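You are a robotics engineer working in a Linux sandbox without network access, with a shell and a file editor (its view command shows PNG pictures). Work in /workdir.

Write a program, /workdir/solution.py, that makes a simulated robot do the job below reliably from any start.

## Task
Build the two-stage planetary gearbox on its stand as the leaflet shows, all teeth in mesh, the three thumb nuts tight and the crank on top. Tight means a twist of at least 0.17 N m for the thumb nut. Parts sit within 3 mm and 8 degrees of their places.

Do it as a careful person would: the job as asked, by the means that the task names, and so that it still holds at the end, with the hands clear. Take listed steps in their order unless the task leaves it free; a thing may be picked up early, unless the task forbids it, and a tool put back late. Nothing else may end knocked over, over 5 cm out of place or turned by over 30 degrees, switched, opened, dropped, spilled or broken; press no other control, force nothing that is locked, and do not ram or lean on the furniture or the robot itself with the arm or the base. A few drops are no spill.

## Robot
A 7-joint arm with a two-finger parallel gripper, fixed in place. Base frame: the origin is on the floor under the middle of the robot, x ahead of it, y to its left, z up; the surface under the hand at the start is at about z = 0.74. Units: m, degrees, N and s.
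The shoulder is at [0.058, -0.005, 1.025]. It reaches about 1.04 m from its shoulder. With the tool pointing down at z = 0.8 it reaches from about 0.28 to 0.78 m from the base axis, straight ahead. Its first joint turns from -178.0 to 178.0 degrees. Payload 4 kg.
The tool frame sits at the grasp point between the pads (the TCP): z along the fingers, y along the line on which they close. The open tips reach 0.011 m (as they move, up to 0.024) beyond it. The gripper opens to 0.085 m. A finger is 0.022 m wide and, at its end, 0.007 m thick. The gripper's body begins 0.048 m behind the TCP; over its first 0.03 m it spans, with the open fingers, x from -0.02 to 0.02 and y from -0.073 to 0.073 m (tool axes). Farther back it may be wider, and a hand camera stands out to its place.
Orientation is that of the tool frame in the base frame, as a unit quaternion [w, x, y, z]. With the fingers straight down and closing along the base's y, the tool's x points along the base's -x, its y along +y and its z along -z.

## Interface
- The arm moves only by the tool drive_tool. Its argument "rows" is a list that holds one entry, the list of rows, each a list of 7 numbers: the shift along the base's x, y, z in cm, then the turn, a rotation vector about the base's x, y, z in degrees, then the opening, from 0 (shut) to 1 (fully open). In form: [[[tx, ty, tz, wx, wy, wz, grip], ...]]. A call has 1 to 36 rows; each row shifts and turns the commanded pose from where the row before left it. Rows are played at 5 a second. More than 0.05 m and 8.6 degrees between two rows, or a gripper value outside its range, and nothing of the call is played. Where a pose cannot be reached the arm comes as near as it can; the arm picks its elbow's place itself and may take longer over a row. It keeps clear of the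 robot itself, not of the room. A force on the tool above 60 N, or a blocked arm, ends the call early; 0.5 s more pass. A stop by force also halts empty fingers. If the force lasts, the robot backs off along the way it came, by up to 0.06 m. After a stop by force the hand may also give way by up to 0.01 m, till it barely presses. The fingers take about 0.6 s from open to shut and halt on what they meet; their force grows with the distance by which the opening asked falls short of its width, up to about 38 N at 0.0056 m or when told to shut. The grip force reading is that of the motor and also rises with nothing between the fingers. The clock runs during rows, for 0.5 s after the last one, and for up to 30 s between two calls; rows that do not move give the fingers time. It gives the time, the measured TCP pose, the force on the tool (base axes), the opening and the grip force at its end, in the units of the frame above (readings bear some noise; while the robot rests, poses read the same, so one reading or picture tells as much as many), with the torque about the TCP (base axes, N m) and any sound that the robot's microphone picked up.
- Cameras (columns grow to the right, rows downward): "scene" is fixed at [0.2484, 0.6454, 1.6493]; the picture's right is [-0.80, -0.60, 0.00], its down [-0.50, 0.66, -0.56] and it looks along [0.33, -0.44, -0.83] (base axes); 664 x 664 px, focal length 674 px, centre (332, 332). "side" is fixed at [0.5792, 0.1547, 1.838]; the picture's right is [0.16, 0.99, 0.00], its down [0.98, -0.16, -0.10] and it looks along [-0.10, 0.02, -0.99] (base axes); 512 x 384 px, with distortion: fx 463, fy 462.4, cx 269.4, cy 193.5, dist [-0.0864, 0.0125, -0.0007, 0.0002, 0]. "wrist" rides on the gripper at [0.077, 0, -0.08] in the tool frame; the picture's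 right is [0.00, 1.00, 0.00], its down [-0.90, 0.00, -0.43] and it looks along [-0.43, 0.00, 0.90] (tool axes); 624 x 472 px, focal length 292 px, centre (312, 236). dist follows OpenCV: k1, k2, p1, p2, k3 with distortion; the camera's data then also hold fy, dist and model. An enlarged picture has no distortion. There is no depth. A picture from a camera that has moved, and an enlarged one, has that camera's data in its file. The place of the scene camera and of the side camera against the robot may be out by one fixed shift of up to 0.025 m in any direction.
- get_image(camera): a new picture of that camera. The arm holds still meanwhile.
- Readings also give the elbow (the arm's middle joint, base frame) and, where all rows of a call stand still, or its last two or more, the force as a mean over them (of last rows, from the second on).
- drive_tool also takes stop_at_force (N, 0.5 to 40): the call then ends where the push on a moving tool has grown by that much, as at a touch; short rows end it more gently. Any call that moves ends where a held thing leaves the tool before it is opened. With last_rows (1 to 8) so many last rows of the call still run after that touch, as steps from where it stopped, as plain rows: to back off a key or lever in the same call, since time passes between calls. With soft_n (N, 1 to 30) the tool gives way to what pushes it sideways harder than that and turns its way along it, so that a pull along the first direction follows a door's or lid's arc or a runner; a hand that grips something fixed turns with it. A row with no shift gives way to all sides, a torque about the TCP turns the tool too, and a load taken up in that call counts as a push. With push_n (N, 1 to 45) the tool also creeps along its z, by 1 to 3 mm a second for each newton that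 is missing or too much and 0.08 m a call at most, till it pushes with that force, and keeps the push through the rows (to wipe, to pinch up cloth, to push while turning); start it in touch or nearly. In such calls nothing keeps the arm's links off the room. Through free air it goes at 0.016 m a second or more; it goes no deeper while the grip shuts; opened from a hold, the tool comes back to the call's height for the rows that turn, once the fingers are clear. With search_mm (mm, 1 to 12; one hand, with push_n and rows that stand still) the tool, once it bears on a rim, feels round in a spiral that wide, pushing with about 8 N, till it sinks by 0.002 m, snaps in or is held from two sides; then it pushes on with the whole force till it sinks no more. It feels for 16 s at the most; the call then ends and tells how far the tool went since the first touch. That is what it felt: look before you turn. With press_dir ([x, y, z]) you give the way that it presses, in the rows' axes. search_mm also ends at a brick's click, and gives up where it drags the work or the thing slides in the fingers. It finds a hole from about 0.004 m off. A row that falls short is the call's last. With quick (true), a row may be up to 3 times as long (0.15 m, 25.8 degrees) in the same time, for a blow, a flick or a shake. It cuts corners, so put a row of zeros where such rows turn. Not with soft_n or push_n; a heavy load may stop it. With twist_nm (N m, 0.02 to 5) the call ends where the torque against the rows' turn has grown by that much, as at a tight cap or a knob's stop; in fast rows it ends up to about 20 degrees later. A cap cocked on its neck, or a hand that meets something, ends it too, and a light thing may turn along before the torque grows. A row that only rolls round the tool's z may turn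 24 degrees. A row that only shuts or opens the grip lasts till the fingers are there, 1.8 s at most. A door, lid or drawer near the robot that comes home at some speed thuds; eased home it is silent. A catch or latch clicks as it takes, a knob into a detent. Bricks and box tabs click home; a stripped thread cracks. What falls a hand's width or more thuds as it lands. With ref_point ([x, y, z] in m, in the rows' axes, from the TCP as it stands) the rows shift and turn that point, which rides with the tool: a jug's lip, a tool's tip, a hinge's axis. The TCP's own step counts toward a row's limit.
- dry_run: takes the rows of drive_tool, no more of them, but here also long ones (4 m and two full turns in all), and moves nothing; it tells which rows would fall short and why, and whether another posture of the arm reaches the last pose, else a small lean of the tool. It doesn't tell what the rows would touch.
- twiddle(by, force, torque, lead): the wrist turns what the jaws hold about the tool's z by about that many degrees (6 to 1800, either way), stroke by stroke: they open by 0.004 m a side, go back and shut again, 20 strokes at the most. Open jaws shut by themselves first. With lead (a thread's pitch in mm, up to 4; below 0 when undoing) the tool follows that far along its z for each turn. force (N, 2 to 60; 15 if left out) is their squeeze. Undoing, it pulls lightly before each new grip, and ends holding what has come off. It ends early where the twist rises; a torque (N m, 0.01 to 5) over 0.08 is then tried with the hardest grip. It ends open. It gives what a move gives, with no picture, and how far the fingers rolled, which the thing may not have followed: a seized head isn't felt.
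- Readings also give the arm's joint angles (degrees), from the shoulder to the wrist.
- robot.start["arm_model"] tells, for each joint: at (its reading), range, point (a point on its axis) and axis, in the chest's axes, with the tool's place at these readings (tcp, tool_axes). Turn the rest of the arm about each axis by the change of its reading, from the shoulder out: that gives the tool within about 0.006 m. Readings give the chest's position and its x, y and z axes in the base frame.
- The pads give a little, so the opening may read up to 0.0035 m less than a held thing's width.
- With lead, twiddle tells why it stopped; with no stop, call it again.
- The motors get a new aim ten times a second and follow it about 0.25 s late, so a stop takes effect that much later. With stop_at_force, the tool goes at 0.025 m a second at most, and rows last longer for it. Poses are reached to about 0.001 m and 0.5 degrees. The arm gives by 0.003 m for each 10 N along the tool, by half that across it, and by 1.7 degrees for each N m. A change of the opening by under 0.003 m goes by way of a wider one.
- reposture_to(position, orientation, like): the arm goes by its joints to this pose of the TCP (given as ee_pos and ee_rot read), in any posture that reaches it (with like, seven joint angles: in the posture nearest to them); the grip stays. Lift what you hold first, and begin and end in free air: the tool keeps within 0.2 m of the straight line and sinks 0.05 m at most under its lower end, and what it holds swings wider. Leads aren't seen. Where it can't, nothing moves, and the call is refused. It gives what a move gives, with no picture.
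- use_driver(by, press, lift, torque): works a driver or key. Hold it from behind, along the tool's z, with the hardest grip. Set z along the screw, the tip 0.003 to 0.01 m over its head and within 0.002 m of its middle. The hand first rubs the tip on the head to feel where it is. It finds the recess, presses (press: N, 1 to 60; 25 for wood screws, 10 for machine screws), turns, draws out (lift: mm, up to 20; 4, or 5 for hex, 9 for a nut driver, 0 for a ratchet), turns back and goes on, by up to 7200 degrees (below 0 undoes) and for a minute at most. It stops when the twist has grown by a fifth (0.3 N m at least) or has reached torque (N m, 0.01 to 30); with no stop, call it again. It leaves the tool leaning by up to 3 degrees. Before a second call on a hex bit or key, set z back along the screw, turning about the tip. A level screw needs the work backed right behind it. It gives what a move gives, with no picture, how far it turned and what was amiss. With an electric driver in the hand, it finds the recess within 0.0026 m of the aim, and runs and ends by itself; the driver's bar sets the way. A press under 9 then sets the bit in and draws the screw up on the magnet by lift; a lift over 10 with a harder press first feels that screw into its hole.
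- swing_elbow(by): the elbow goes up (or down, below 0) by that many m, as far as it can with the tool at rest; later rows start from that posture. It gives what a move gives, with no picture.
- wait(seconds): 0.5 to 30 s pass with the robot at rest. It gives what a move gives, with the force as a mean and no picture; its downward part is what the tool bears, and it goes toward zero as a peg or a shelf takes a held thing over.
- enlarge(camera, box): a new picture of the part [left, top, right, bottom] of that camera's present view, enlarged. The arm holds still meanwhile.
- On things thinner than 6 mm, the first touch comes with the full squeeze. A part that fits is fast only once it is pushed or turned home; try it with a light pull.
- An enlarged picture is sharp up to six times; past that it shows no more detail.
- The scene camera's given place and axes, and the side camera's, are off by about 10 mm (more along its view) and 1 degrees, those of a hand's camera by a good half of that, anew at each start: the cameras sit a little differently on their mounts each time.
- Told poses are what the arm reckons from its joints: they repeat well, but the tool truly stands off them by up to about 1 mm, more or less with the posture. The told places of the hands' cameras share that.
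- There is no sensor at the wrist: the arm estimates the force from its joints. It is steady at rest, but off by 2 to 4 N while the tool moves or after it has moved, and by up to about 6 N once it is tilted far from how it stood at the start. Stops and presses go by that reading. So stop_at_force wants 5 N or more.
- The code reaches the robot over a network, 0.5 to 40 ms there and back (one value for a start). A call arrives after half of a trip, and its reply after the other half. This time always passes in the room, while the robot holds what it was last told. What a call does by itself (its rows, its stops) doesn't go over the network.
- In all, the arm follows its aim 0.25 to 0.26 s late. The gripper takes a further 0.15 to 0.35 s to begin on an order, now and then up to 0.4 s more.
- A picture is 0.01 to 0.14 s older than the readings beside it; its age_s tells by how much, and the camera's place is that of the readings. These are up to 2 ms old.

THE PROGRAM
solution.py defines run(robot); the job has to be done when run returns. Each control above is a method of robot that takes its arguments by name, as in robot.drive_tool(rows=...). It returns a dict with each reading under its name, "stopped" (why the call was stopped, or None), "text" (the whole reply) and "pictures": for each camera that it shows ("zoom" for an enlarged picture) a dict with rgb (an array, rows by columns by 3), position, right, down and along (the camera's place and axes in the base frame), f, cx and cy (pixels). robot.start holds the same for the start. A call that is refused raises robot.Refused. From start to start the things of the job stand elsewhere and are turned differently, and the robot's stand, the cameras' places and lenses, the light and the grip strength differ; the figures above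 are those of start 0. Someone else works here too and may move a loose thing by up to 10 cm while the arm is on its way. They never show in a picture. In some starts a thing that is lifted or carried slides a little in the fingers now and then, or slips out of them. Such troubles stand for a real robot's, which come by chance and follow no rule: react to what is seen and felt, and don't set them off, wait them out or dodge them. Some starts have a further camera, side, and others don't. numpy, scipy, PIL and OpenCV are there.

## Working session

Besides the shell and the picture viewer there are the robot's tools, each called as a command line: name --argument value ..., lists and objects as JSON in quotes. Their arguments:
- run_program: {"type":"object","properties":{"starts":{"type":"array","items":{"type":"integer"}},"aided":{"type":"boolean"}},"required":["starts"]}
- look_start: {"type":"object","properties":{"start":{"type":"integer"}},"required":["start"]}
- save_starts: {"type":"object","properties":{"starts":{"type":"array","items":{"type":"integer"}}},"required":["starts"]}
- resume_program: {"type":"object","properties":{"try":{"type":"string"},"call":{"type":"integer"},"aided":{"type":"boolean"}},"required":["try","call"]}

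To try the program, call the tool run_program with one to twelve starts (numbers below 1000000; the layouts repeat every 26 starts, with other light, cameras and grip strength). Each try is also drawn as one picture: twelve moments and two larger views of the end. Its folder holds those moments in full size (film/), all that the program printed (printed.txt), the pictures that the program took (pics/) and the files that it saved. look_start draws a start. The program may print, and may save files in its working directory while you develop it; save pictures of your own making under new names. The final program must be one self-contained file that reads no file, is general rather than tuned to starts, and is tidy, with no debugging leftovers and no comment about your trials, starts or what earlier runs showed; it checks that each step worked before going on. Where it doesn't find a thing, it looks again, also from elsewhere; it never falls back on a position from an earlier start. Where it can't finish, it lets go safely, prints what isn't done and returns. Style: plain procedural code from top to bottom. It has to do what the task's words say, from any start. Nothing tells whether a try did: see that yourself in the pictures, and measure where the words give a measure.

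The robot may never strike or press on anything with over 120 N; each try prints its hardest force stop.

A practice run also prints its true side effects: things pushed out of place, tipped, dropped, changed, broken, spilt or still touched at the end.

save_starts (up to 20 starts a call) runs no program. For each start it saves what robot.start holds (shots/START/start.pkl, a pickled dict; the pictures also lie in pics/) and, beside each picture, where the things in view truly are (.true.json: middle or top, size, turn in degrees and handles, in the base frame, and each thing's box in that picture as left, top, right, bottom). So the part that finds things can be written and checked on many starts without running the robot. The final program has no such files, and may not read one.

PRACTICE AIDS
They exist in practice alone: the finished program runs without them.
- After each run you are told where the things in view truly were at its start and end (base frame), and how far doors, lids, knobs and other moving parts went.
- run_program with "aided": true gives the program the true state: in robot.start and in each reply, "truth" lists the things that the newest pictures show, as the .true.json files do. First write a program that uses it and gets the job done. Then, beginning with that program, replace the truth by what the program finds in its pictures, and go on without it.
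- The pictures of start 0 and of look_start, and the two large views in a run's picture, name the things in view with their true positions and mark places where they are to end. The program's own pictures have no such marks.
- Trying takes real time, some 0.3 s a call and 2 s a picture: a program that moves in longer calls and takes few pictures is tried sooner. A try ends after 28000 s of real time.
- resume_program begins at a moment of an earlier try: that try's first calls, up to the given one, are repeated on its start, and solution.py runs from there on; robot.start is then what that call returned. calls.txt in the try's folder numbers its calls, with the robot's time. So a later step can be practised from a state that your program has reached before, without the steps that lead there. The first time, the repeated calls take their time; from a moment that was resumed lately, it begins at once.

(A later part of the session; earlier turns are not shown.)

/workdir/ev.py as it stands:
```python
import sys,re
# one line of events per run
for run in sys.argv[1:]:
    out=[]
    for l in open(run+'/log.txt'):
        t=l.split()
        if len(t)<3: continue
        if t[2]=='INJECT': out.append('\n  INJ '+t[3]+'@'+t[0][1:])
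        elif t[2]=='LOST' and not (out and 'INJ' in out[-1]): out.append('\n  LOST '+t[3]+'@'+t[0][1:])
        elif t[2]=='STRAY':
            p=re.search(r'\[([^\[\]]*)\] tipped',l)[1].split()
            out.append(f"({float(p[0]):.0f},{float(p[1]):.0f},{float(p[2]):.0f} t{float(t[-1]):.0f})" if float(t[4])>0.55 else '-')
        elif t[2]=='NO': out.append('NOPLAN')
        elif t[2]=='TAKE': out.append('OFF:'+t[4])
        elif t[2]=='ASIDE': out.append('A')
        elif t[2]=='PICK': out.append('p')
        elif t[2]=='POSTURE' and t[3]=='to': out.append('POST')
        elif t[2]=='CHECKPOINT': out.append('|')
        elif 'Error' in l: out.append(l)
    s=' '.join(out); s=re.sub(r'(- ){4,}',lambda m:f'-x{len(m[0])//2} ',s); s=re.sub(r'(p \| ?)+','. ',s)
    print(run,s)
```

run_program --starts '[104,105,106,107,108,109,110,111,112,113,114,115]'

```text
start 104: the program ran to its end; ended at 1564 s after 558 calls; force stops 0; side effects: none; picture: runs/018_start104/film.png
truly, at the start (base frame, m): planet gear middle [0.752, 0.423, 0.75], turned 27.0 degrees; planet gear middle [0.648, 0.568, 0.75], turned -42.0 degrees; planet gear middle [0.715, 0.522, 0.75], turned -15.0 degrees; planet carrier middle [0.41, 0.347, 0.752], turned -123.0 degrees; sun gear middle [0.583, 0.486, 0.755], turned 174.0 degrees; ring gear middle [0.602, 0.372, 0.745], turned -99.0 degrees; planet gear middle [0.677, -0.183, 0.75], turned 79.0 degrees; planet gear middle [0.521, -0.264, 0.75], turned 128.0 degrees; planet gear middle [0.712, -0.111, 0.75], turned 61.0 degrees; planet carrier middle [0.449, -0.048, 0.752], turned 11.0 degrees; sun gear middle [0.38, -0.152, 0.755], turned 46.0 degrees; ring gear middle [0.588, -0.044, 0.745], turned -87.0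 degrees; spacer middle [0.485, 0.291, 0.75], turned 9.0 degrees; spacer middle [0.492, 0.377, 0.75], turned 100.0 degrees; spacer middle [0.594, 0.057, 0.75], turned 35.0 degrees; crank middle [0.446, 0.513, 0.757], turned -155.0 degrees
truly, at the end (base frame, m): planet gear middle [0.581, 0.144, 0.811], turned -46.0 degrees; planet gear middle [0.535, 0.169, 0.811], turned -75.0 degrees; planet gear middle [0.58, 0.196, 0.811], turned 16.0 degrees; planet carrier middle [0.558, 0.17, 0.805], turned -89.0 degrees; sun gear middle [0.565, 0.17, 0.816], turned 151.0 degrees; ring gear middle [0.56, 0.161, 0.806], turned 150.0 degrees; planet gear middle [0.58, 0.197, 0.781], turned 164.0 degrees; planet gear middle [0.535, 0.17, 0.781], turned 135.0 degrees; planet gear middle [0.581, 0.144, 0.781], turned 74.0 degrees; planet carrier middle [0.569, 0.163, 0.775], turned 31.0 degrees; sun gear middle [0.565, 0.17, 0.786], turned 91.0 degrees; ring gear middle [0.576, 0.17, 0.776], turned -90.0 degrees; spacer middle [0.531, 0.229, 0.791], turned 11.0 degrees; spacer middle [0.633, 0.171, 0.791], turned 71.0 degrees; spacer middle [0.531, 0.111, 0.791], turned 2.0 degrees; crank middle [0.566, 0.168, 0.839], turned -89.0 degrees
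The gearbox is built.

start 105: the program ran to its end; ended at 2845 s after 1091 calls; force stops 0; side effects: none; picture: runs/018_start105/film.png
truly, at the start (base frame, m): planet gear middle [0.32, 0.751, 0.75], turned -22.0 degrees; planet gear middle [0.003, 0.558, 0.75], turned -158.0 degrees; planet gear middle [0.242, 0.729, 0.75], turned 78.0 degrees; planet carrier middle [0.16, 0.404, 0.752], turned -24.0 degrees; sun gear middle [0.095, 0.485, 0.755], turned 60.0 degrees; ring gear middle [0.28, 0.519, 0.745], turned -123.0 degrees; planet gear middle [0.744, 0.237, 0.75], turned 15.0 degrees; planet gear middle [0.653, 0.036, 0.75], turned 62.0 degrees; planet gear middle [0.657, 0.125, 0.75], turned -48.0 degrees; planet carrier middle [0.417, 0.135, 0.752], turned -118.0 degrees; sun gear middle [0.595, 0.013, 0.755], turned -152.0 degrees; ring gear middle [0.555, 0.255, 0.745], turned -145.0 degrees; spacer middle [0.25, 0.35, 0.75], turned -4.0 degrees; spacer middle [0.514, 0.144, 0.75], turned -41.0 degrees; spacer middle [0.458, 0.05, 0.75], turned 53.0 degrees; crank middle [0.12, 0.589, 0.757], turned -172.0 degrees
truly, at the end (base frame, m): planet gear middle [0.464, 0.179, 0.75], turned 26.0 degrees; planet gear middle [0.451, 0.37, 0.781], turned 92.0 degrees; planet gear middle [0.413, 0.407, 0.801], turned 91.0 degrees; planet carrier middle [0.416, 0.373, 0.775], turned -46.0 degrees; sun gear middle [0.095, 0.485, 0.755], turned 60.0 degrees; ring gear middle [0.424, 0.368, 0.776], turned -165.0 degrees; planet gear middle [0.325, 0.559, 0.75], turned 63.0 degrees; planet gear middle [0.4, 0.357, 0.781], turned 89.0 degrees; planet gear middle [0.414, 0.407, 0.781], turned 30.0 degrees; planet carrier middle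 [0.293, 0.479, 0.752], turned 131.0 degrees; sun gear middle [0.421, 0.378, 0.786], turned -106.0 degrees; ring gear middle [0.428, 0.386, 0.806], turned -45.0 degrees; spacer middle [0.469, 0.426, 0.791], turned -22.0 degrees; spacer middle [0.355, 0.396, 0.791], turned -72.0 degrees; spacer middle [0.439, 0.312, 0.791], turned -157.0 degrees; crank middle [0.12, 0.589, 0.757], turned -172.0 degrees
Not done: planet, planet, planet, sun, nut, nut, nut, crank

start 106: the program ran to its end; ended at 1406 s after 464 calls; force stops 0; side effects: none; picture: runs/018_start106/film.png
truly, at the start (base frame, m): planet gear middle [0.628, 0.592, 0.75], turned -113.0 degrees; planet gear middle [0.481, 0.456, 0.75], turned -8.0 degrees; planet gear middle [0.724, 0.444, 0.75], turned -164.0 degrees; planet carrier middle [0.455, 0.372, 0.752], turned -143.0 degrees; sun gear middle [0.49, 0.195, 0.755], turned 15.0 degrees; ring gear middle [0.595, 0.367, 0.745], turned 86.0 degrees; planet gear middle [0.752, -0.134, 0.75], turned -125.0 degrees; planet gear middle [0.759, -0.212, 0.75], turned -80.0 degrees; planet gear middle [0.57, -0.303, 0.75], turned -71.0 degrees; planet carrier middle [0.473, -0.084, 0.752], turned 72.0 degrees; sun gear middle [0.529, -0.182, 0.755], turned 31.0 degrees; ring gear middle [0.632, -0.062, 0.745], turned -94.0 degrees; spacer middle [0.476, 0.012, 0.75], turned 1.0 degrees; spacer middle [0.42, 0.256, 0.75], turned 19.0 degrees; spacer middle [0.535, -0.071, 0.75], turned -169.0 degrees; crank middle [0.567, 0.499, 0.757], turned -29.0 degrees
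truly, at the end (base frame, m): planet gear middle [0.585, 0.17, 0.811], turned -166.0 degrees; planet gear middle [0.584, 0.17, 0.781], turned -76.0 degrees; planet gear middle [0.63, 0.144, 0.811], turned -104.0 degrees; planet carrier middle [0.619, 0.176, 0.805], turned 150.0 degrees; sun gear middle [0.615, 0.17, 0.816], turned -90.0 degrees; ring gear middle [0.61, 0.179, 0.806], turned 30.0 degrees; planet gear middle [0.63, 0.144, 0.781], turned -106.0 degrees; planet gear middle [0.63, 0.195, 0.811], turned 73.0 degrees; planet gear middle [0.629, 0.196, 0.781], turned 46.0 degrees; planet carrier middle [0.618, 0.177, 0.775], turned 150.0 degrees; sun gear middle [0.615, 0.17, 0.786], turned 90.0 degrees; ring gear middle [0.625, 0.17, 0.776], turned -90.0 degrees; spacer middle [0.581, 0.23, 0.791], turned -58.0 degrees; spacer middle [0.581, 0.112, 0.791], turned 69.0 degrees; spacer middle [0.683, 0.171, 0.791], turned -157.0 degrees; crank middle [0.615, 0.167, 0.839], turned -90.0 degrees
The gearbox is built.

start 107: the program ran to its end; ended at 1644 s after 558 calls; force stops 0; side effects: none; picture: runs/018_start107/film.png
truly, at the start (base frame, m): planet gear middle [0.738, 0.292, 0.75], turned -9.0 degrees; planet gear middle [0.606, 0.293, 0.75], turned 168.0 degrees; planet gear middle [0.675, 0.303, 0.75], turned -32.0 degrees; planet carrier middle [0.432, 0.116, 0.752], turned -107.0 degrees; sun gear middle [0.513, 0.361, 0.755], turned 93.0 degrees; ring gear middle [0.565, 0.15, 0.745], turned 88.0 degrees; planet gear middle [0.475, -0.371, 0.75], turned 26.0 degrees; planet gear middle [0.477, -0.449, 0.75], turned 138.0 degrees; planet gear middle [0.585, -0.398, 0.75], turned 121.0 degrees; planet carrier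 middle [0.402, -0.232, 0.752], turned -100.0 degrees; sun gear middle [0.677, -0.331, 0.755], turned 116.0 degrees; ring gear middle [0.545, -0.213, 0.745], turned -84.0 degrees; spacer middle [0.493, 0.26, 0.75], turned -67.0 degrees; spacer middle [0.662, 0.237, 0.75], turned -110.0 degrees; spacer middle [0.4, -0.003, 0.75], turned -153.0 degrees; crank middle [0.434, 0.313, 0.757], turned -53.0 degrees
truly, at the end (base frame, m): planet gear middle [0.58, -0.055, 0.811], turned -105.0 degrees; planet gear middle [0.535, -0.03, 0.811], turned 135.0 degrees; planet gear middle [0.58, -0.055, 0.781], turned -133.0 degrees; planet carrier middle [0.558, -0.03, 0.805], turned -89.0 degrees; sun gear middle [0.565, -0.029, 0.816], turned -89.0 degrees; ring gear middle [0.56, -0.021, 0.776], turned 30.0 degrees; planet gear middle [0.58, -0.004, 0.781], turned 164.0 degrees; planet gear middle [0.58, -0.004, 0.811], turned -133.0 degrees; planet gear middle [0.535, -0.03, 0.781], turned 108.0 degrees; planet carrier middle [0.557, -0.03, 0.775], turned -89.0 degrees; sun gear middle [0.565, -0.029, 0.786], turned 151.0 degrees; ring gear middle [0.576, -0.029, 0.806], turned -90.0 degrees; spacer middle [0.531, 0.029, 0.791], turned -161.0 degrees; spacer middle [0.531, -0.089, 0.791], turned -128.0 degrees; spacer middle [0.633, -0.029, 0.791], turned -155.0 degrees; crank middle [0.565, -0.032, 0.839], turned -90.0 degrees
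The gearbox is built.

start 108: the program ran to its end; ended at 1832 s after 634 calls; force stops 0; side effects: none; picture: runs/018_start108/film.png
truly, at the start (base frame, m): planet gear middle [0.403, 0.202, 0.75], turned 28.0 degrees; planet gear middle [0.759, 0.289, 0.75], turned 64.0 degrees; planet gear middle [0.56, 0.412, 0.75], turned 74.0 degrees; planet carrier middle [0.383, 0.294, 0.752], turned -155.0 degrees; sun gear middle [0.703, 0.418, 0.755], turned -61.0 degrees; ring gear middle [0.573, 0.29, 0.745], turned -87.0 degrees; planet gear middle [0.572, -0.277, 0.75], turned 99.0 degrees; planet gear middle [0.467, -0.35, 0.75], turned 24.0 degrees; planet gear middle [0.689, -0.289, 0.75], turned -30.0 degrees; planet carrier middle [0.413, -0.154, 0.752], turned -165.0 degrees; sun gear middle [0.487, -0.264, 0.755], turned -176.0 degrees; ring gear middle [0.567, -0.092, 0.745], turned 69.0 degrees; spacer middle [0.467, 0.328, 0.75], turned 51.0 degrees; spacer middle [0.436, -0.08, 0.75], turned 125.0 degrees; spacer middle [0.516, 0.183, 0.75], turned 118.0 degrees; crank middle [0.411, 0.456, 0.757], turned -132.0 degrees
truly, at the end (base frame, m): planet gear middle [0.535, 0.071, 0.781], turned -17.0 degrees; planet gear middle [0.58, 0.044, 0.811], turned 47.0 degrees; planet gear middle [0.58, 0.096, 0.811], turned 107.0 degrees; planet carrier middle [0.569, 0.077, 0.805], turned 150.0 degrees; sun gear middle [0.565, 0.07, 0.816], turned -150.0 degrees; ring gear middle [0.575, 0.071, 0.776], turned -90.0 degrees; planet gear middle [0.58, 0.096, 0.781], turned 165.0 degrees; planet gear middle [0.535, 0.07, 0.811], turned 75.0 degrees; planet gear middle [0.58, 0.045, 0.781], turned -74.0 degrees; planet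 carrier middle [0.558, 0.071, 0.775], turned -91.0 degrees; sun gear middle [0.565, 0.07, 0.786], turned -90.0 degrees; ring gear middle [0.56, 0.08, 0.806], turned 30.0 degrees; spacer middle [0.531, 0.011, 0.791], turned -20.0 degrees; spacer middle [0.633, 0.07, 0.791], turned 140.0 degrees; spacer middle [0.531, 0.129, 0.791], turned -66.0 degrees; crank middle [0.565, 0.068, 0.839], turned -90.0 degrees
The gearbox is built.

start 109: the program ran to its end; ended at 2184 s after 984 calls; force stops 0; side effects: none; picture: runs/018_start109/film.png
truly, at the start (base frame, m): planet gear middle [0.568, -0.044, 0.75], turned -23.0 degrees; planet gear middle [0.679, -0.273, 0.75], turned 102.0 degrees; planet gear middle [0.683, -0.169, 0.75], turned -26.0 degrees; planet carrier middle [0.307, -0.29, 0.752], turned 50.0 degrees; sun gear middle [0.782, -0.269, 0.755], turned -119.0 degrees; ring gear middle [0.528, -0.279, 0.745], turned -134.0 degrees; planet gear middle [0.087, -0.633, 0.75], turned 133.0 degrees; planet gear middle [0.012, -0.69, 0.75], turned -128.0 degrees; planet gear middle [0.14, -0.67, 0.75], turned 30.0 degrees; planet carrier middle [0.116, -0.49, 0.752], turned 74.0 degrees; sun gear middle [0.203, -0.806, 0.755], turned -126.0 degrees; ring gear middle [0.219, -0.593, 0.745], turned -135.0 degrees; spacer middle [0.465, -0.077, 0.75], turned -83.0 degrees; spacer middle [0.629, -0.23, 0.75], turned -31.0 degrees; spacer middle [0.528, -0.005, 0.75], turned 24.0 degrees; crank middle [0.529, -0.122, 0.757], turned -33.0 degrees
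truly, at the end (base frame, m): planet gear middle [0.391, -0.393, 0.815], turned -1.0 degrees; planet gear middle [0.357, -0.395, 0.803], turned -115.0 degrees; planet gear middle [0.382, -0.388, 0.779], turned 134.0 degrees; planet carrier middle [0.378, -0.412, 0.809], turned 141.0 degrees; sun gear middle [0.378, -0.421, 0.786], turned -122.0 degrees; ring gear middle [0.385, -0.428, 0.776], turned -135.0 degrees; planet gear middle [0.407, -0.412, 0.781], turned -154.0 degrees; planet gear middle [0.372, -0.45, 0.781], turned -157.0 degrees; planet gear middle [0.355, -0.402, 0.781], turned 24.0 degrees; planet carrier middle [0.385, -0.419, 0.775], turned 109.0 degrees; sun gear middle [0.203, -0.806, 0.755], turned -126.0 degrees; ring gear middle [0.386, -0.428, 0.806], turned -135.0 degrees; spacer middle [0.395, -0.355, 0.791], turned -123.0 degrees; spacer middle [0.426, -0.469, 0.791], turned -59.0 degrees; spacer middle [0.312, -0.439, 0.791], turned -30.0 degrees; crank middle [0.529, -0.122, 0.757], turned -33.0 degrees
Not done: planet, planet, sun, nut, nut, nut, crank

start 110: the program ran to its end; ended at 1488 s after 670 calls; force stops 0; side effects: none; picture: runs/018_start110/film.png
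truly, at the start (base frame, m): planet gear middle [0.926, -0.04, 0.75], turned -123.0 degrees; planet gear middle [0.836, 0.052, 0.75], turned 38.0 degrees; planet gear middle [0.602, 0.113, 0.75], turned -129.0 degrees; planet carrier middle [0.547, 0.015, 0.752], turned 150.0 degrees; sun gear middle [0.742, 0.096, 0.755], turned 131.0 degrees; ring gear middle [0.711, -0.041, 0.745], turned -124.0 degrees; planet gear middle [0.224, -0.469, 0.75], turned -106.0 degrees; planet gear middle [0.173, -0.389, 0.75], turned 163.0 degrees; planet gear middle [0.333, -0.586, 0.75], turned -172.0 degrees; planet carrier middle [0.246, -0.286, 0.752], turned -114.0 degrees; sun gear middle [0.415, -0.119, 0.755], turned -129.0 degrees; ring gear middle [0.398, -0.354, 0.745], turned 168.0 degrees; spacer middle [0.676, 0.203, 0.75], turned 29.0 degrees; spacer middle [0.63, 0.039, 0.75], turned -96.0 degrees; spacer middle [0.63, -0.15, 0.75], turned 52.0 degrees; crank middle [0.714, 0.154, 0.757], turned 62.0 degrees
truly, at the end (base frame, m): planet gear middle [0.541, -0.236, 0.781], turned 169.0 degrees; planet gear middle [0.498, -0.188, 0.811], turned 0.0 degrees; planet gear middle [0.548, -0.201, 0.811], turned -124.0 degrees; planet carrier middle [0.527, -0.207, 0.805], turned 106.0 degrees; sun gear middle [0.742, 0.096, 0.755], turned 131.0 degrees; ring gear middle [0.509, -0.212, 0.806], turned 105.0 degrees; planet gear middle [0.549, -0.201, 0.781], turned -61.0 degrees; planet gear middle [0.499, -0.188, 0.781], turned 180.0 degrees; planet gear middle [0.512, -0.238, 0.781], turned -180.0 degrees; planet carrier middle [0.518, -0.216, 0.775], turned -15.0 degrees; sun gear middle [0.52, -0.209, 0.786], turned -134.0 degrees; ring gear middle [0.527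, -0.216, 0.776], turned -135.0 degrees; spacer middle [0.538, -0.143, 0.791], turned 10.0 degrees; spacer middle [0.454, -0.226, 0.791], turned 33.0 degrees; crank middle [0.714, 0.154, 0.757], turned 62.0 degrees; thumb nut middle [0.523, 0.092, 0.747], turned -73.0 degrees
Not done: planet, sun, nut, nut, nut, crank

start 111: the program ran to its end; ended at 1517 s after 553 calls; force stops 0; side effects: none; picture: runs/018_start111/film.png
truly, at the start (base frame, m): planet gear middle [0.55, 0.579, 0.75], turned -81.0 degrees; planet gear middle [0.691, 0.587, 0.75], turned 78.0 degrees; planet gear middle [0.792, 0.576, 0.75], turned 134.0 degrees; planet carrier middle [0.511, 0.409, 0.752], turned 2.0 degrees; sun gear middle [0.424, 0.606, 0.755], turned -100.0 degrees; ring gear middle [0.64, 0.451, 0.745], turned 10.0 degrees; planet gear middle [0.461, 0.011, 0.75], turned -108.0 degrees; planet gear middle [0.65, -0.04, 0.75], turned -5.0 degrees; planet gear middle [0.749, 0.022, 0.75], turned 152.0 degrees; planet carrier middle [0.662, -0.125, 0.752], turned 18.0 degrees; sun gear middle [0.498, -0.076, 0.755], turned -69.0 degrees; ring gear middle [0.604, 0.084, 0.745], turned -101.0 degrees; spacer middle [0.433, 0.429, 0.75], turned -153.0 degrees; spacer middle [0.424, 0.486, 0.75], turned 55.0 degrees; spacer middle [0.454, 0.154, 0.75], turned 12.0 degrees; crank middle [0.493, 0.501, 0.757], turned 116.0 degrees
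truly, at the end (base frame, m): planet gear middle [0.63, 0.296, 0.811], turned -44.0 degrees; planet gear middle [0.585, 0.271, 0.811], turned 16.0 degrees; planet gear middle [0.63, 0.244, 0.811], turned 75.0 degrees; planet carrier middle [0.619, 0.264, 0.805], turned 29.0 degrees; sun gear middle [0.615, 0.27, 0.786], turned -90.0 degrees; ring gear middle [0.61, 0.279, 0.806], turned 30.0 degrees; planet gear middle [0.585, 0.27, 0.781], turned -103.0 degrees; planet gear middle [0.63, 0.296, 0.781], turned 46.0 degrees; planet gear middle [0.63, 0.244, 0.781], turned 165.0 degrees; planet carrier middle [0.618, 0.263, 0.775], turned 30.0 degrees; sun gear middle [0.615, 0.27, 0.816], turned -90.0 degrees; ring gear middle [0.625, 0.27, 0.776], turned -90.0 degrees; spacer middle [0.581, 0.211, 0.791], turned -143.0 degrees; spacer middle [0.581, 0.329, 0.791], turned -42.0 degrees; spacer middle [0.683, 0.27, 0.791], turned -4.0 degrees; crank middle [0.615, 0.267, 0.839], turned -90.0 degrees
The gearbox is built.

start 112: the program ran to its end; ended at 2246 s after 836 calls; force stops 0; side effects: none; picture: runs/018_start112/film.png
truly, at the start (base frame, m): planet gear middle [0.361, 0.551, 0.75], turned -11.0 degrees; planet gear middle [0.6, 0.512, 0.75], turned -18.0 degrees; planet gear middle [0.662, 0.462, 0.75], turned -40.0 degrees; planet carrier middle [0.408, 0.328, 0.752], turned -82.0 degrees; sun gear middle [0.563, 0.58, 0.755], turned 178.0 degrees; ring gear middle [0.53, 0.38, 0.745], turned -88.0 degrees; planet gear middle [0.65, -0.162, 0.75], turned 145.0 degrees; planet gear middle [0.394, -0.248, 0.75], turned 32.0 degrees; planet gear middle [0.537, -0.143, 0.75], turned 76.0 degrees; planet carrier middle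 [0.382, -0.064, 0.752], turned -86.0 degrees; sun gear middle [0.52, -0.216, 0.755], turned 27.0 degrees; ring gear middle [0.526, -0.014, 0.745], turned -88.0 degrees; spacer middle [0.34, 0.209, 0.75], turned -18.0 degrees; spacer middle [0.317, 0.144, 0.75], turned 0.0 degrees; spacer middle [0.419, 0.417, 0.75], turned -61.0 degrees; crank middle [0.475, 0.538, 0.757], turned 84.0 degrees
truly, at the end (base frame, m): planet gear middle [0.485, 0.171, 0.811], turned -14.0 degrees; planet gear middle [0.529, 0.144, 0.811], turned 46.0 degrees; planet gear middle [0.53, 0.196, 0.811], turned -44.0 degrees; planet carrier middle [0.507, 0.17, 0.805], turned -91.0 degrees; sun gear middle [0.515, 0.17, 0.816], turned 29.0 degrees; ring gear middle [0.51, 0.161, 0.806], turned 150.0 degrees; planet gear middle [0.531, 0.144, 0.781], turned 135.0 degrees; planet gear middle [0.485, 0.17, 0.781], turned 45.0 degrees; planet gear middle [0.53, 0.196, 0.781], turned 165.0 degrees; planet carrier middle [0.508, 0.17, 0.775], turned -90.0 degrees; sun gear middle [0.515, 0.17, 0.786], turned 30.0 degrees; ring gear middle [0.526, 0.17, 0.776], turned -90.0 degrees; spacer middle [0.481, 0.229, 0.791], turned -26.0 degrees; spacer middle [0.583, 0.17, 0.791], turned -13.0 degrees; spacer middle [0.481, 0.111, 0.791], turned -36.0 degrees; crank middle [0.514, 0.167, 0.839], turned -91.0 degrees
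The gearbox is built.

start 113: the program ran to its end; ended at 1681 s after 609 calls; force stops 0; side effects: none; picture: runs/018_start113/film.png
truly, at the start (base frame, m): planet gear middle [0.754, 0.436, 0.75], turned -79.0 degrees; planet gear middle [0.455, 0.321, 0.75], turned 153.0 degrees; planet gear middle [0.69, 0.384, 0.75], turned 122.0 degrees; planet carrier middle [0.518, 0.205, 0.752], turned 88.0 degrees; sun gear middle [0.447, 0.249, 0.755], turned 59.0 degrees; ring gear middle [0.638, 0.235, 0.745], turned -93.0 degrees; planet gear middle [0.591, -0.347, 0.75], turned -86.0 degrees; planet gear middle [0.468, -0.328, 0.75], turned 17.0 degrees; planet gear middle [0.68, -0.378, 0.75], turned 10.0 degrees; planet carrier middle [0.502, -0.152, 0.752], turned -13.0 degrees; sun gear middle [0.512, -0.241, 0.755], turned -12.0 degrees; ring gear middle [0.638, -0.194, 0.745], turned -87.0 degrees; spacer middle [0.463, -0.017, 0.75], turned 162.0 degrees; spacer middle [0.601, -0.095, 0.75], turned 70.0 degrees; spacer middle [0.511, -0.083, 0.75], turned 171.0 degrees; crank middle [0.511, 0.414, 0.757], turned 9.0 degrees
truly, at the end (base frame, m): planet gear middle [0.63, -0.005, 0.811], turned 166.0 degrees; planet gear middle [0.585, 0.02, 0.781], turned 166.0 degrees; planet gear middle [0.586, 0.02, 0.811], turned 75.0 degrees; planet carrier middle [0.619, 0.014, 0.805], turned 30.0 degrees; sun gear middle [0.615, 0.02, 0.816], turned 30.0 degrees; ring gear middle [0.626, 0.021, 0.806], turned -90.0 degrees; planet gear middle [0.631, -0.006, 0.781], turned -136.0 degrees; planet gear middle [0.63, 0.046, 0.781], turned 105.0 degrees; planet gear middle [0.63, 0.046, 0.811], turned 43.0 degrees; planet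 carrier middle [0.619, 0.014, 0.775], turned 30.0 degrees; sun gear middle [0.615, 0.02, 0.786], turned 30.0 degrees; ring gear middle [0.626, 0.02, 0.776], turned -90.0 degrees; spacer middle [0.683, 0.02, 0.791], turned 171.0 degrees; spacer middle [0.581, -0.038, 0.791], turned 69.0 degrees; spacer middle [0.581, 0.079, 0.791], turned 96.0 degrees; crank middle [0.615, 0.017, 0.839], turned -90.0 degrees
The gearbox is built.

start 114: the program ran to its end; ended at 1290 s after 470 calls; force stops 0; side effects: none; picture: runs/018_start114/film.png
truly, at the start (base frame, m): planet gear middle [0.466, 0.533, 0.75], turned -14.0 degrees; planet gear middle [0.49, 0.447, 0.75], turned -97.0 degrees; planet gear middle [0.361, 0.494, 0.75], turned 78.0 degrees; planet carrier middle [0.277, 0.182, 0.752], turned -112.0 degrees; sun gear middle [0.27, 0.319, 0.755], turned 163.0 degrees; ring gear middle [0.447, 0.319, 0.745], turned -45.0 degrees; planet gear middle [0.873, 0.049, 0.75], turned 172.0 degrees; planet gear middle [0.572, -0.092, 0.75], turned 39.0 degrees; planet gear middle [0.617, -0.056, 0.75], turned -121.0 degrees; planet carrier middle [0.821, -0.149, 0.752], turned -108.0 degrees; sun gear middle [0.84, -0.047, 0.755], turned -153.0 degrees; ring gear middle [0.744, 0.024, 0.745], turned -45.0 degrees; spacer middle [0.568, -0.013, 0.75], turned 81.0 degrees; spacer middle [0.363, 0.412, 0.75], turned 18.0 degrees; spacer middle [0.62, 0.062, 0.75], turned -144.0 degrees; crank middle [0.261, 0.451, 0.757], turned 70.0 degrees
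truly, at the end (base frame, m): planet gear middle [0.541, 0.145, 0.811], turned -31.0 degrees; planet gear middle [0.541, 0.145, 0.781], turned -178.0 degrees; planet gear middle [0.555, 0.195, 0.811], turned 120.0 degrees; planet carrier middle [0.561, 0.173, 0.775], turned -165.0 degrees; sun gear middle [0.562, 0.166, 0.786], turned 135.0 degrees; ring gear middle [0.57, 0.173, 0.776], turned -45.0 degrees; planet gear middle [0.591, 0.158, 0.811], turned 151.0 degrees; planet gear middle [0.591, 0.159, 0.781], turned 0.0 degrees; planet gear middle [0.555, 0.195, 0.781], turned -30.0 degrees; planet carrier middle [0.557, 0.161, 0.805], turned -45.0 degrees; sun gear middle [0.562, 0.166, 0.816], turned -105.0 degrees; ring gear middle [0.57, 0.174, 0.806], turned -45.0 degrees; spacer middle [0.611, 0.214, 0.791], turned 149.0 degrees; spacer middle [0.496, 0.183, 0.791], turned -63.0 degrees; spacer middle [0.58, 0.101, 0.791], turned -144.0 degrees; crank middle [0.565, 0.164, 0.839], turned -45.0 degrees
The gearbox is built.

start 115: the program ran to its end; ended at 1524 s after 559 calls; force stops 0; side effects: none; picture: runs/018_start115/film.png
truly, at the start (base frame, m): planet gear middle [0.55, 0.634, 0.75], turned 155.0 degrees; planet gear middle [0.411, 0.674, 0.75], turned -173.0 degrees; planet gear middle [0.398, 0.399, 0.75], turned 17.0 degrees; planet carrier middle [0.394, 0.59, 0.752], turned 67.0 degrees; sun gear middle [0.471, 0.674, 0.755], turned -120.0 degrees; ring gear middle [0.529, 0.519, 0.745], turned -97.0 degrees; planet gear middle [0.352, 0.115, 0.75], turned -5.0 degrees; planet gear middle [0.602, -0.067, 0.75], turned -119.0 degrees; planet gear middle [0.74, 0.018, 0.75], turned 29.0 degrees; planet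 carrier middle [0.482, -0.047, 0.752], turned 159.0 degrees; sun gear middle [0.473, -0.132, 0.755], turned -64.0 degrees; ring gear middle [0.509, 0.102, 0.745], turned -19.0 degrees; spacer middle [0.398, 0.032, 0.75], turned -57.0 degrees; spacer middle [0.316, 0.377, 0.75], turned 18.0 degrees; spacer middle [0.545, 0.417, 0.75], turned 116.0 degrees; crank middle [0.386, 0.489, 0.757], turned 175.0 degrees
truly, at the end (base frame, m): planet gear middle [0.486, 0.27, 0.811], turned 106.0 degrees; planet gear middle [0.53, 0.296, 0.811], turned -135.0 degrees; planet gear middle [0.53, 0.243, 0.781], turned 76.0 degrees; planet carrier middle [0.508, 0.27, 0.775], turned -91.0 degrees; sun gear middle [0.515, 0.27, 0.816], turned 149.0 degrees; ring gear middle [0.526, 0.27, 0.776], turned -90.0 degrees; planet gear middle [0.485, 0.27, 0.781], turned -13.0 degrees; planet gear middle [0.53, 0.296, 0.781], turned -74.0 degrees; planet gear middle [0.53, 0.245, 0.811], turned 165.0 degrees; planet carrier middle [0.508, 0.27, 0.805], turned -90.0 degrees; sun gear middle [0.515, 0.27, 0.786], turned -91.0 degrees; ring gear middle [0.526, 0.27, 0.806], turned -90.0 degrees; spacer middle [0.583, 0.27, 0.791], turned -56.0 degrees; spacer middle [0.481, 0.329, 0.791], turned 15.0 degrees; spacer middle [0.481, 0.212, 0.791], turned 143.0 degrees; crank middle [0.515, 0.268, 0.839], turned -91.0 degrees
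The gearbox is built.
```

```bash
cd /workdir && sed -i "s/elif t\[2\]=='ASIDE'/elif t[2]=='TAKE': out.append('OFF:'+t[4])\n        elif t[2]=='ASIDE'/" ev.py && python3 ev.py runs/018_* | cut -c1-900
```

```text
runs/018_start104 | . p . p A . p A . p A . p A . p 
  INJ crank@482 (-53,16,56 t159) p A (-96,225,-8 t105) p A (-72,195,-22 t0) . 
runs/018_start105 | p A . p . p A . p A . p 
  LOST planet@309 (130,311,-22 t0) p A p 
  INJ planet@340 (29,-8,31 t132) OFF:planet p 
  LOST planet@359 - OFF:planet p A OFF:ring p A p A (-110,-172,-23 t0) p p (16,26,28 t0) (15,26,28 t0) (15,26,28 t0) (15,26,28 t0) - (15,26,28 t0) (15,26,28 t0) (15,26,28 t0) (15,26,28 t0) (15,26,28 t0) (15,26,28 t0) (15,26,28 t0) - (15,26,28 t0) (15,26,28 t1) (15,26,28 t0) (15,26,28 t0) (15,26,29 t2) (15,26,28 t0) (15,26,28 t0) (15,26,28 t0) - (15,26,28 t0) (15,26,28 t0) (15,26,28 t0) (15,26,28 t0) (15,26,29 t0) (15,26,28 t0) (15,26,28 t0) (15,26,28 t0) (15,26,28 t0) - (15,26,28 t0) (15,26,28 t0) (15,26,28 t0) (15,26,28 t0) (15,26,28 t0) (15,26,28 t0) (15,26,28 t0) (15,26,28 t0) (15,26,28 t0) (15,26,28 t0) (15,26,28 t0) (15,26,28 t0) - (15,26,28 t0) - (15,26,28 t0) (15,26,28 t0) (15,26,28 t0) (15,26,28 t0)
runs/018_start106 | . p A . p A . p A . 
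runs/018_start107 | . p A . p 
  INJ sun@295 (-20,21,58 t130) p A (9,194,-3 t119) p A (13,206,-23 t0) . p 
  INJ crank@506 (-17,42,59 t71) p A (1,196,-22 t1) . 
runs/018_start108 | p A . p (-120,205,-23 t0) . p 
  INJ planet@253 - - (-58,-224,-3 t180) p A (-64,-231,-7 t90) p A (-61,-222,-23 t0) . p 
  INJ planet@356 (-30,0,38 t0) | p A . p A . p 
  INJ crank@532 (-141,86,2 t166) p A (-128,142,2 t166) p A (-164,166,-8 t105) p A (-149,165,-23 t1) . 
runs/018_start109 | . p A . p 
  INJ planet@253 (25,-5,26 t110) OFF:ring p A p A (30,-166,-6 t90) p p A (46,-165,-23 t0) . p 
  INJ planet@367 (-23,21,36 t94) p A (-13,167,-6 t90) p A (-14,180,-23 t0) p -x9 p A p A p A p A p -x10 NOPLAN -x10 NOPLAN
runs/018_start110 | . p A . p A p 
  INJ planet@290 -x9 NOPLAN -x9 NOPLAN -x9 NOPLAN
runs/018_start111 | . p 
  LOST ring@221 - (-14,-150,-12 t11) . p A . p A . p A . p 
  INJ sun@352 (-19,-16,42 t64) p A . p 
  LOST nut@460 (-116,47,-10 t90) p A - (-157,57,-22 t0) . 
runs/018_start112 | . p . p 
  INJ planet@236 (9,43,49 t0) . p A . p A . p A . p A p 
  INJ nut@380 - - - (-17,-19,12 t91) OFF:sun p A OFF:planet p A OFF:planet p A OFF:planet p A OFF:ring p A p A (-155,-64,-23 t1) p p A p p p p . p 
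  INJ crank@765 - - (-44,145,-10 t91) p A (-48,197,-22 t0) . 
runs/018_start113 | . p (-121,-345,-23 t1) . p A p 
  INJ planet@273 - (-6,-28,32 t115) OFF:ring p A p (-17,-22,13 t48) p A p . p A . p A . p 
  INJ crank@556 (3,82,26 t87) p A (-1,200,-23 t0) . 
runs/018_start114 | . p A . p A . p A . p A . p 
  INJ crank@442 (105,144,-23 t0) . 
runs/018_start115 | p A p A . p A . p A . p A . p A . p A . 
```

```bash
cd /workdir && for r in runs/018_*; do echo "== $r"; grep -E "stroke \[|nut turned" $r/log.txt | awk '{ if ($3=="stroke") printf "%s%s", ($0 ~ /torque/ ? "T" : "s"), "("$NF")"; else printf " %s; ", $NF }'; echo; done
```

```text
== runs/018_start104
s(20.0) -1.16; s(19.8) -0.89; s(19.7) -0.84; s(19.7) -0.81; s(19.7) -0.99; s(19.7) -1.01; s(19.5) -1.3; s(20.6) -1.09; s(19.9) -0.83; 
== runs/018_start105

== runs/018_start106
T(23.6) 0.01; s(24.0) -0.92; s(23.5) -0.9; s(24.0) -0.63; s(23.4) -1.87; s(23.8) -1.13; T(24.2) -0.7; 
== runs/018_start107
s(24.3) 10.42; s(23.6) -1.69; s(24.1) -1.75; s(24.2) -1.44; s(23.7) -1.79; s(24.0) -1.62; s(23.7) -1.37; s(23.4) -1.92; s(23.9) -1.62; s(24.0) -1.36; 
== runs/018_start108
T(32.1) -0.58; T(31.3) -1.27; s(32.0) -1.99; T(31.8) -0.52; 
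== runs/018_start109

== runs/018_start110

== runs/018_start111
T(29.7) -1.15; T(29.8) -0.12; T(30.1) -1.55; 
== runs/018_start112
s(20.9) -0.95; s(20.5) -1.04; s(21.1) -0.81; s(21.0) -0.66; s(21.1) -0.91; s(21.1) -0.62; s(21.1) -1.1; s(21.2) -0.86; s(20.7) -0.82; 
== runs/018_start113
T(34.5) -1.39; T(34.9) -0.15; s(34.2) -1.19; s(35.0) -1.25; T(34.9) -0.48; 
== runs/018_start114
T(43.7) -12.19; T(42.2) -10.06; T(42.9) 0.06; 
== runs/018_start115
s(26.9) -2.24; s(26.6) -2.0; s(27.2) -1.56; s(27.6) -1.56; s(26.6) -1.24; s(27.4) -1.22; s(27.2) -2.15; s(26.4) -1.33; s(26.5) -1.51; 
```

```bash
cd /workdir && awk '{n=substr($1,2)+0} n>=335 && n<=500' runs/018_start105/log.txt | grep -vE "option|travel|stand off|fit base|fit spot|  free|in hand" | cut -c1-190 | head -120
```

```text
[335 571.9]   fit close planet 0.9 [262.58 643.92 739.94] yaw -13.49 lean [0.01 0.  ]
[335 571.9]    moved [0.27 0.26 0.02]
[337 575.2]    at grip [-0.15  0.24 -0.  ] [-0.1  -0.06  0.09]
[338 576.8]    gripped 14.4 [-0.1, -0.4, 0.3]
[339 578.8] PLACE planet room 2.4 roll -58.42 heading -59.91
[340 581.3] INJECT planet radius [ 22.26  14.36 123.56]
[341 586.4] LOST planet 0.0 [ 22.15  14.93 124.02]
[343 588.8]    sightings [(0.34, array([34., -3.]))]
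[351 608.8] STRAY planet 0.76 [28.81 -8.03 30.56] tipped 132.37
[351 608.8] TAKE OFF planet
[351 608.8] PICK planet [-29.96   0.68  37.1 ] tipped 0 hand [-0.  0.] width 15 room 3.29 cost 14.53
[353 642.6]   fit close planet 0.88 [398.99 356.73 800.02] yaw -60.12 lean [-0.04 -0.03]
[353 642.6]    moved [-0.54 -0.68  0.1 ]
[355 646.0]    at grip [-0.09  0.02 -0.59] [-0.22  0.05 -0.22]
[356 647.5]    gripped 14.4 [0.3, -0.5, 1.2]
[358 650.5]    ! drive_tool {} heard: thud [0.2494, 0.2683, 0.9784] [1.0, -0.4, -0.4] 0.0
[359 653.0] LOST planet 0.0 [-192.78   43.81  180.07]
[361 656.8]    sightings []
[369 677.1] STRAY planet 0.31 [31.93  2.99 50.33] tipped 87.56
[371 691.0]    sightings []
[371 691.0] TAKE OFF planet
[371 691.0] PICK planet [16.19 26.57 37.1 ] tipped 0 hand [-0.  0.] width 15 room 2.63 cost 20.67
[373 723.6]   fit close planet 0.62 [413.35 407.42 799.92] yaw 87.84 lean [-0.4  -0.22]
[373 723.6]    moved [-0.55 -0.93  0.  ]
[375 727.0]    at grip [-0.17 -0.1  -0.29] [0.07 0.07 0.06]
[376 728.5]    gripped 14.8 [0.1, -0.6, 0.2]
[378 731.4]    ! drive_tool {} heard: thud [0.2808, 0.4701, 0.9782] [1.9, 0.0, 0.1] 0.01
[379 733.8] ASIDE [ 60.  195.  -22.9] hand [ 0. -0.]
[381 738.9]   fit held planet 0.87 [ -0.39  -0.9  -36.81] yaw 2.56 lean [-0.85  3.86]
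[385 745.7] TAKE OFF ring
[385 745.7] PICK ring [-0.29  0.39 37.8 ] tipped 0 hand [ 0. -0.] width 14.6 room 3.36 cost 15.23
[387 777.5]   fit close ring 0.92 [421.01 378.67 800.77] yaw 45.02 lean [ 0.08 -0.08]
[387 777.5]    moved [0.27 0.5  0.15]
[389 781.2]    at grip [-0.13 -0.53  0.26] [-0.08  0.08  0.01]
[390 782.7]    gripped 14.8 [0.6, -0.3, 0.2]
[393 788.7] ASIDE [   0.  -225.   -22.9] hand [-0.  0.]
[395 792.1]   fit held ring 0.94 [  0.23 -50.64 -25.77] yaw -0.04 lean [-0.13 -0.11]
[399 799.2] PICK planet [28.81 -8.03 30.56] tipped 132 hand [ 3. 15.] width 33.3 room 3.42 cost 109.76
[401 810.7]   fit close planet 0.89 [447.9  392.55 793.41] yaw 15.09 lean [-110.48   72.91]
[401 810.7]    moved [ 0.62 -0.23  0.04]
[403 814.5]    at grip [-0.77 -0.04  0.3 ] [-0.15 -0.17 -0.  ]
[404 816.1]    gripped 32.9 [0.7, 0.0, -0.2]
[407 822.3] ASIDE [-105.  -165.   -22.9] hand [  0. -55.]
[409 827.4]   fit held planet 0.92 [-12.4   -0.28 -17.44] yaw -44.31 lean [  0.28 117.54]
[415 837.7]    sightings [(1.0, array([-110., -171.]))]
[421 849.6] ELBOW from [109.5, 44.8, 70.9, 136.4, -33.3, 9.3, -36.0] [-0.031, 0.287, 1.3191] [ 147.79  166.08 1401.17]
[422 849.6]    ! swing_elbow {'by': 0.3} out of reach, approached as far as the arm can: row 1 [0.3861, 0.2005, 0.8655] [1.2, 0.7, 0.7] 0.09
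[422 854.6] ELBOW to [83.0, 28.2, 27.8, 135.4, 74.0, 26.7, -144.8] [0.0911, 0.199, 1.3941] [ 0.33  0.19 -0.11]
[424 857.6] STRAY planet 0.67 [-110.48 -171.66  -23.11] tipped 0.27
[424 857.6] PICK ring [   0.16 -225.06  -22.9 ] tipped 0 hand [0. 0.] width 14.6 room 30.88 cost 3.28
[426 869.8]   fit close ring 0.93 [580.37 219.17 740.14] yaw 40.0 lean [-0.01  0.01]
[426 869.8]    moved [0.   0.21 0.23]
[428 873.5]    at grip [ 0.49  0.2  -0.21] [ 0.21 -0.16 -0.04]
[429 875.0]    gripped 14.8 [1.7, 0.3, -0.1]
[430 877.0] PLACE ring room 2.46 roll -63.71 heading -60.04
[434 882.9]   fit held ring 0.9 [ -0.3  -50.32 -25.01] yaw 60.1 lean [-0.47 -0.1 ]
[435 885.1]    above [ 0.15  0.03 26.86] [-0.16 -0.13 -0.27] phase 0.0 [-0.1, -0.5, -0.7]
[437 889.0]    down [0.05 0.43 0.06] [-0.01  0.08  0.19] [1.8, 0.8, 1.0] [-0.24, 0.24, 0.11]
[440 892.1]   fit built ring 0.94 [421.13 378.48 801.26] yaw 45.03 lean [ 0.12 -0.  ]
[440 892.1] SEATED ring 0.94 [0.2  0.32 0.64] lean 0.12
[440 892.1]   fit follow ring 0.94 [421.13 378.47 801.26] yaw 45.02 lean [0.14 0.  ]
[440 892.1]    turned 0.06
[440 892.1] PICK planet [-193.98   40.04  -22.9 ] tipped 0 hand [0. 0.] width 15 room 41.89 cost 2.12
[443 895.7]   fit close planet 0.85 [256.05 269.16 739.94] yaw 5.3 lean [ 0. -0.]
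[443 895.7]    moved [ 0.38 -0.21  0.03]
[445 899.0]    at grip [ 0.16  0.03 -0.11] [ 0.   -0.11  0.08]
[446 900.8]    gripped 14.8 [0.3, 0.0, -1.8]
[447 902.7] PLACE planet room 2.67 roll 41.1 heading 45.08
[452 910.4]   fit held planet 0.93 [ -1.29  -0.41 -36.59] yaw -0.04 lean [0.17 0.24]
[452 910.4]   fit follow carrier 0.38 [420.6  378.13 792.62] yaw -16.85 lean [-0.05 -0.  ]
[452 910.4]   fit follow carrier 0.39 [421.96 379.02 792.63] yaw -21.49 lean [-0.05 -0.02]
[453 913.3]    above [ 0.13 -0.09 19.13] [-0.08  0.16 -0.13] phase 1.43 [1.4, -0.5, 0.0]
[455 916.4]    down [0.03 0.21 0.43] [-0.08 -0.32 -0.13] [1.7, 0.0, 1.2] [-0.01, 0.14, -0.03]
[458 919.3]   fit built planet 0.43 [414.12 405.97 796.66] yaw 76.81 lean [0.05 0.04]
[458 919.3] SEATED planet 0.43 [-0.33 -1.25 -3.26] lean 0.07
[460 922.2]    sightings []
[468 939.6] STRAY planet 0.65 [15.51 25.61 27.98] tipped 0.28
[470 954.2]   fit built planet 0.36 [413.46 406.72 798.23] yaw -11.89 lean [-0.01 -0.07]
[470 954.2] SEATED planet 0.36 [-0.27 -0.26 -1.68] lean 0.07
[472 958.6]    sightings []
[480 976.6] STRAY planet 0.62 [15.45 25.71 28.44] tipped 0.22
[482 991.4]   fit built planet 0.33 [412.83 405.99 798.78] yaw 15.43 lean [-0.05  0.04]
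[482 991.4] SEATED planet 0.33 [-1.23 -0.33 -1.14] lean 0.06
[484 995.8]    sightings []
[492 1016.1] STRAY planet 0.59 [15.17 26.02 27.77] tipped 0.45
[494 1031.5]   fit built planet 0.41 [412.6  408.22 797.1 ] yaw 1.49 lean [ 0.06 -0.  ]
[494 1031.5] SEATED planet 0.41 [ 0.19  1.41 -2.81] lean 0.06
[496 1035.9]    sightings []
```

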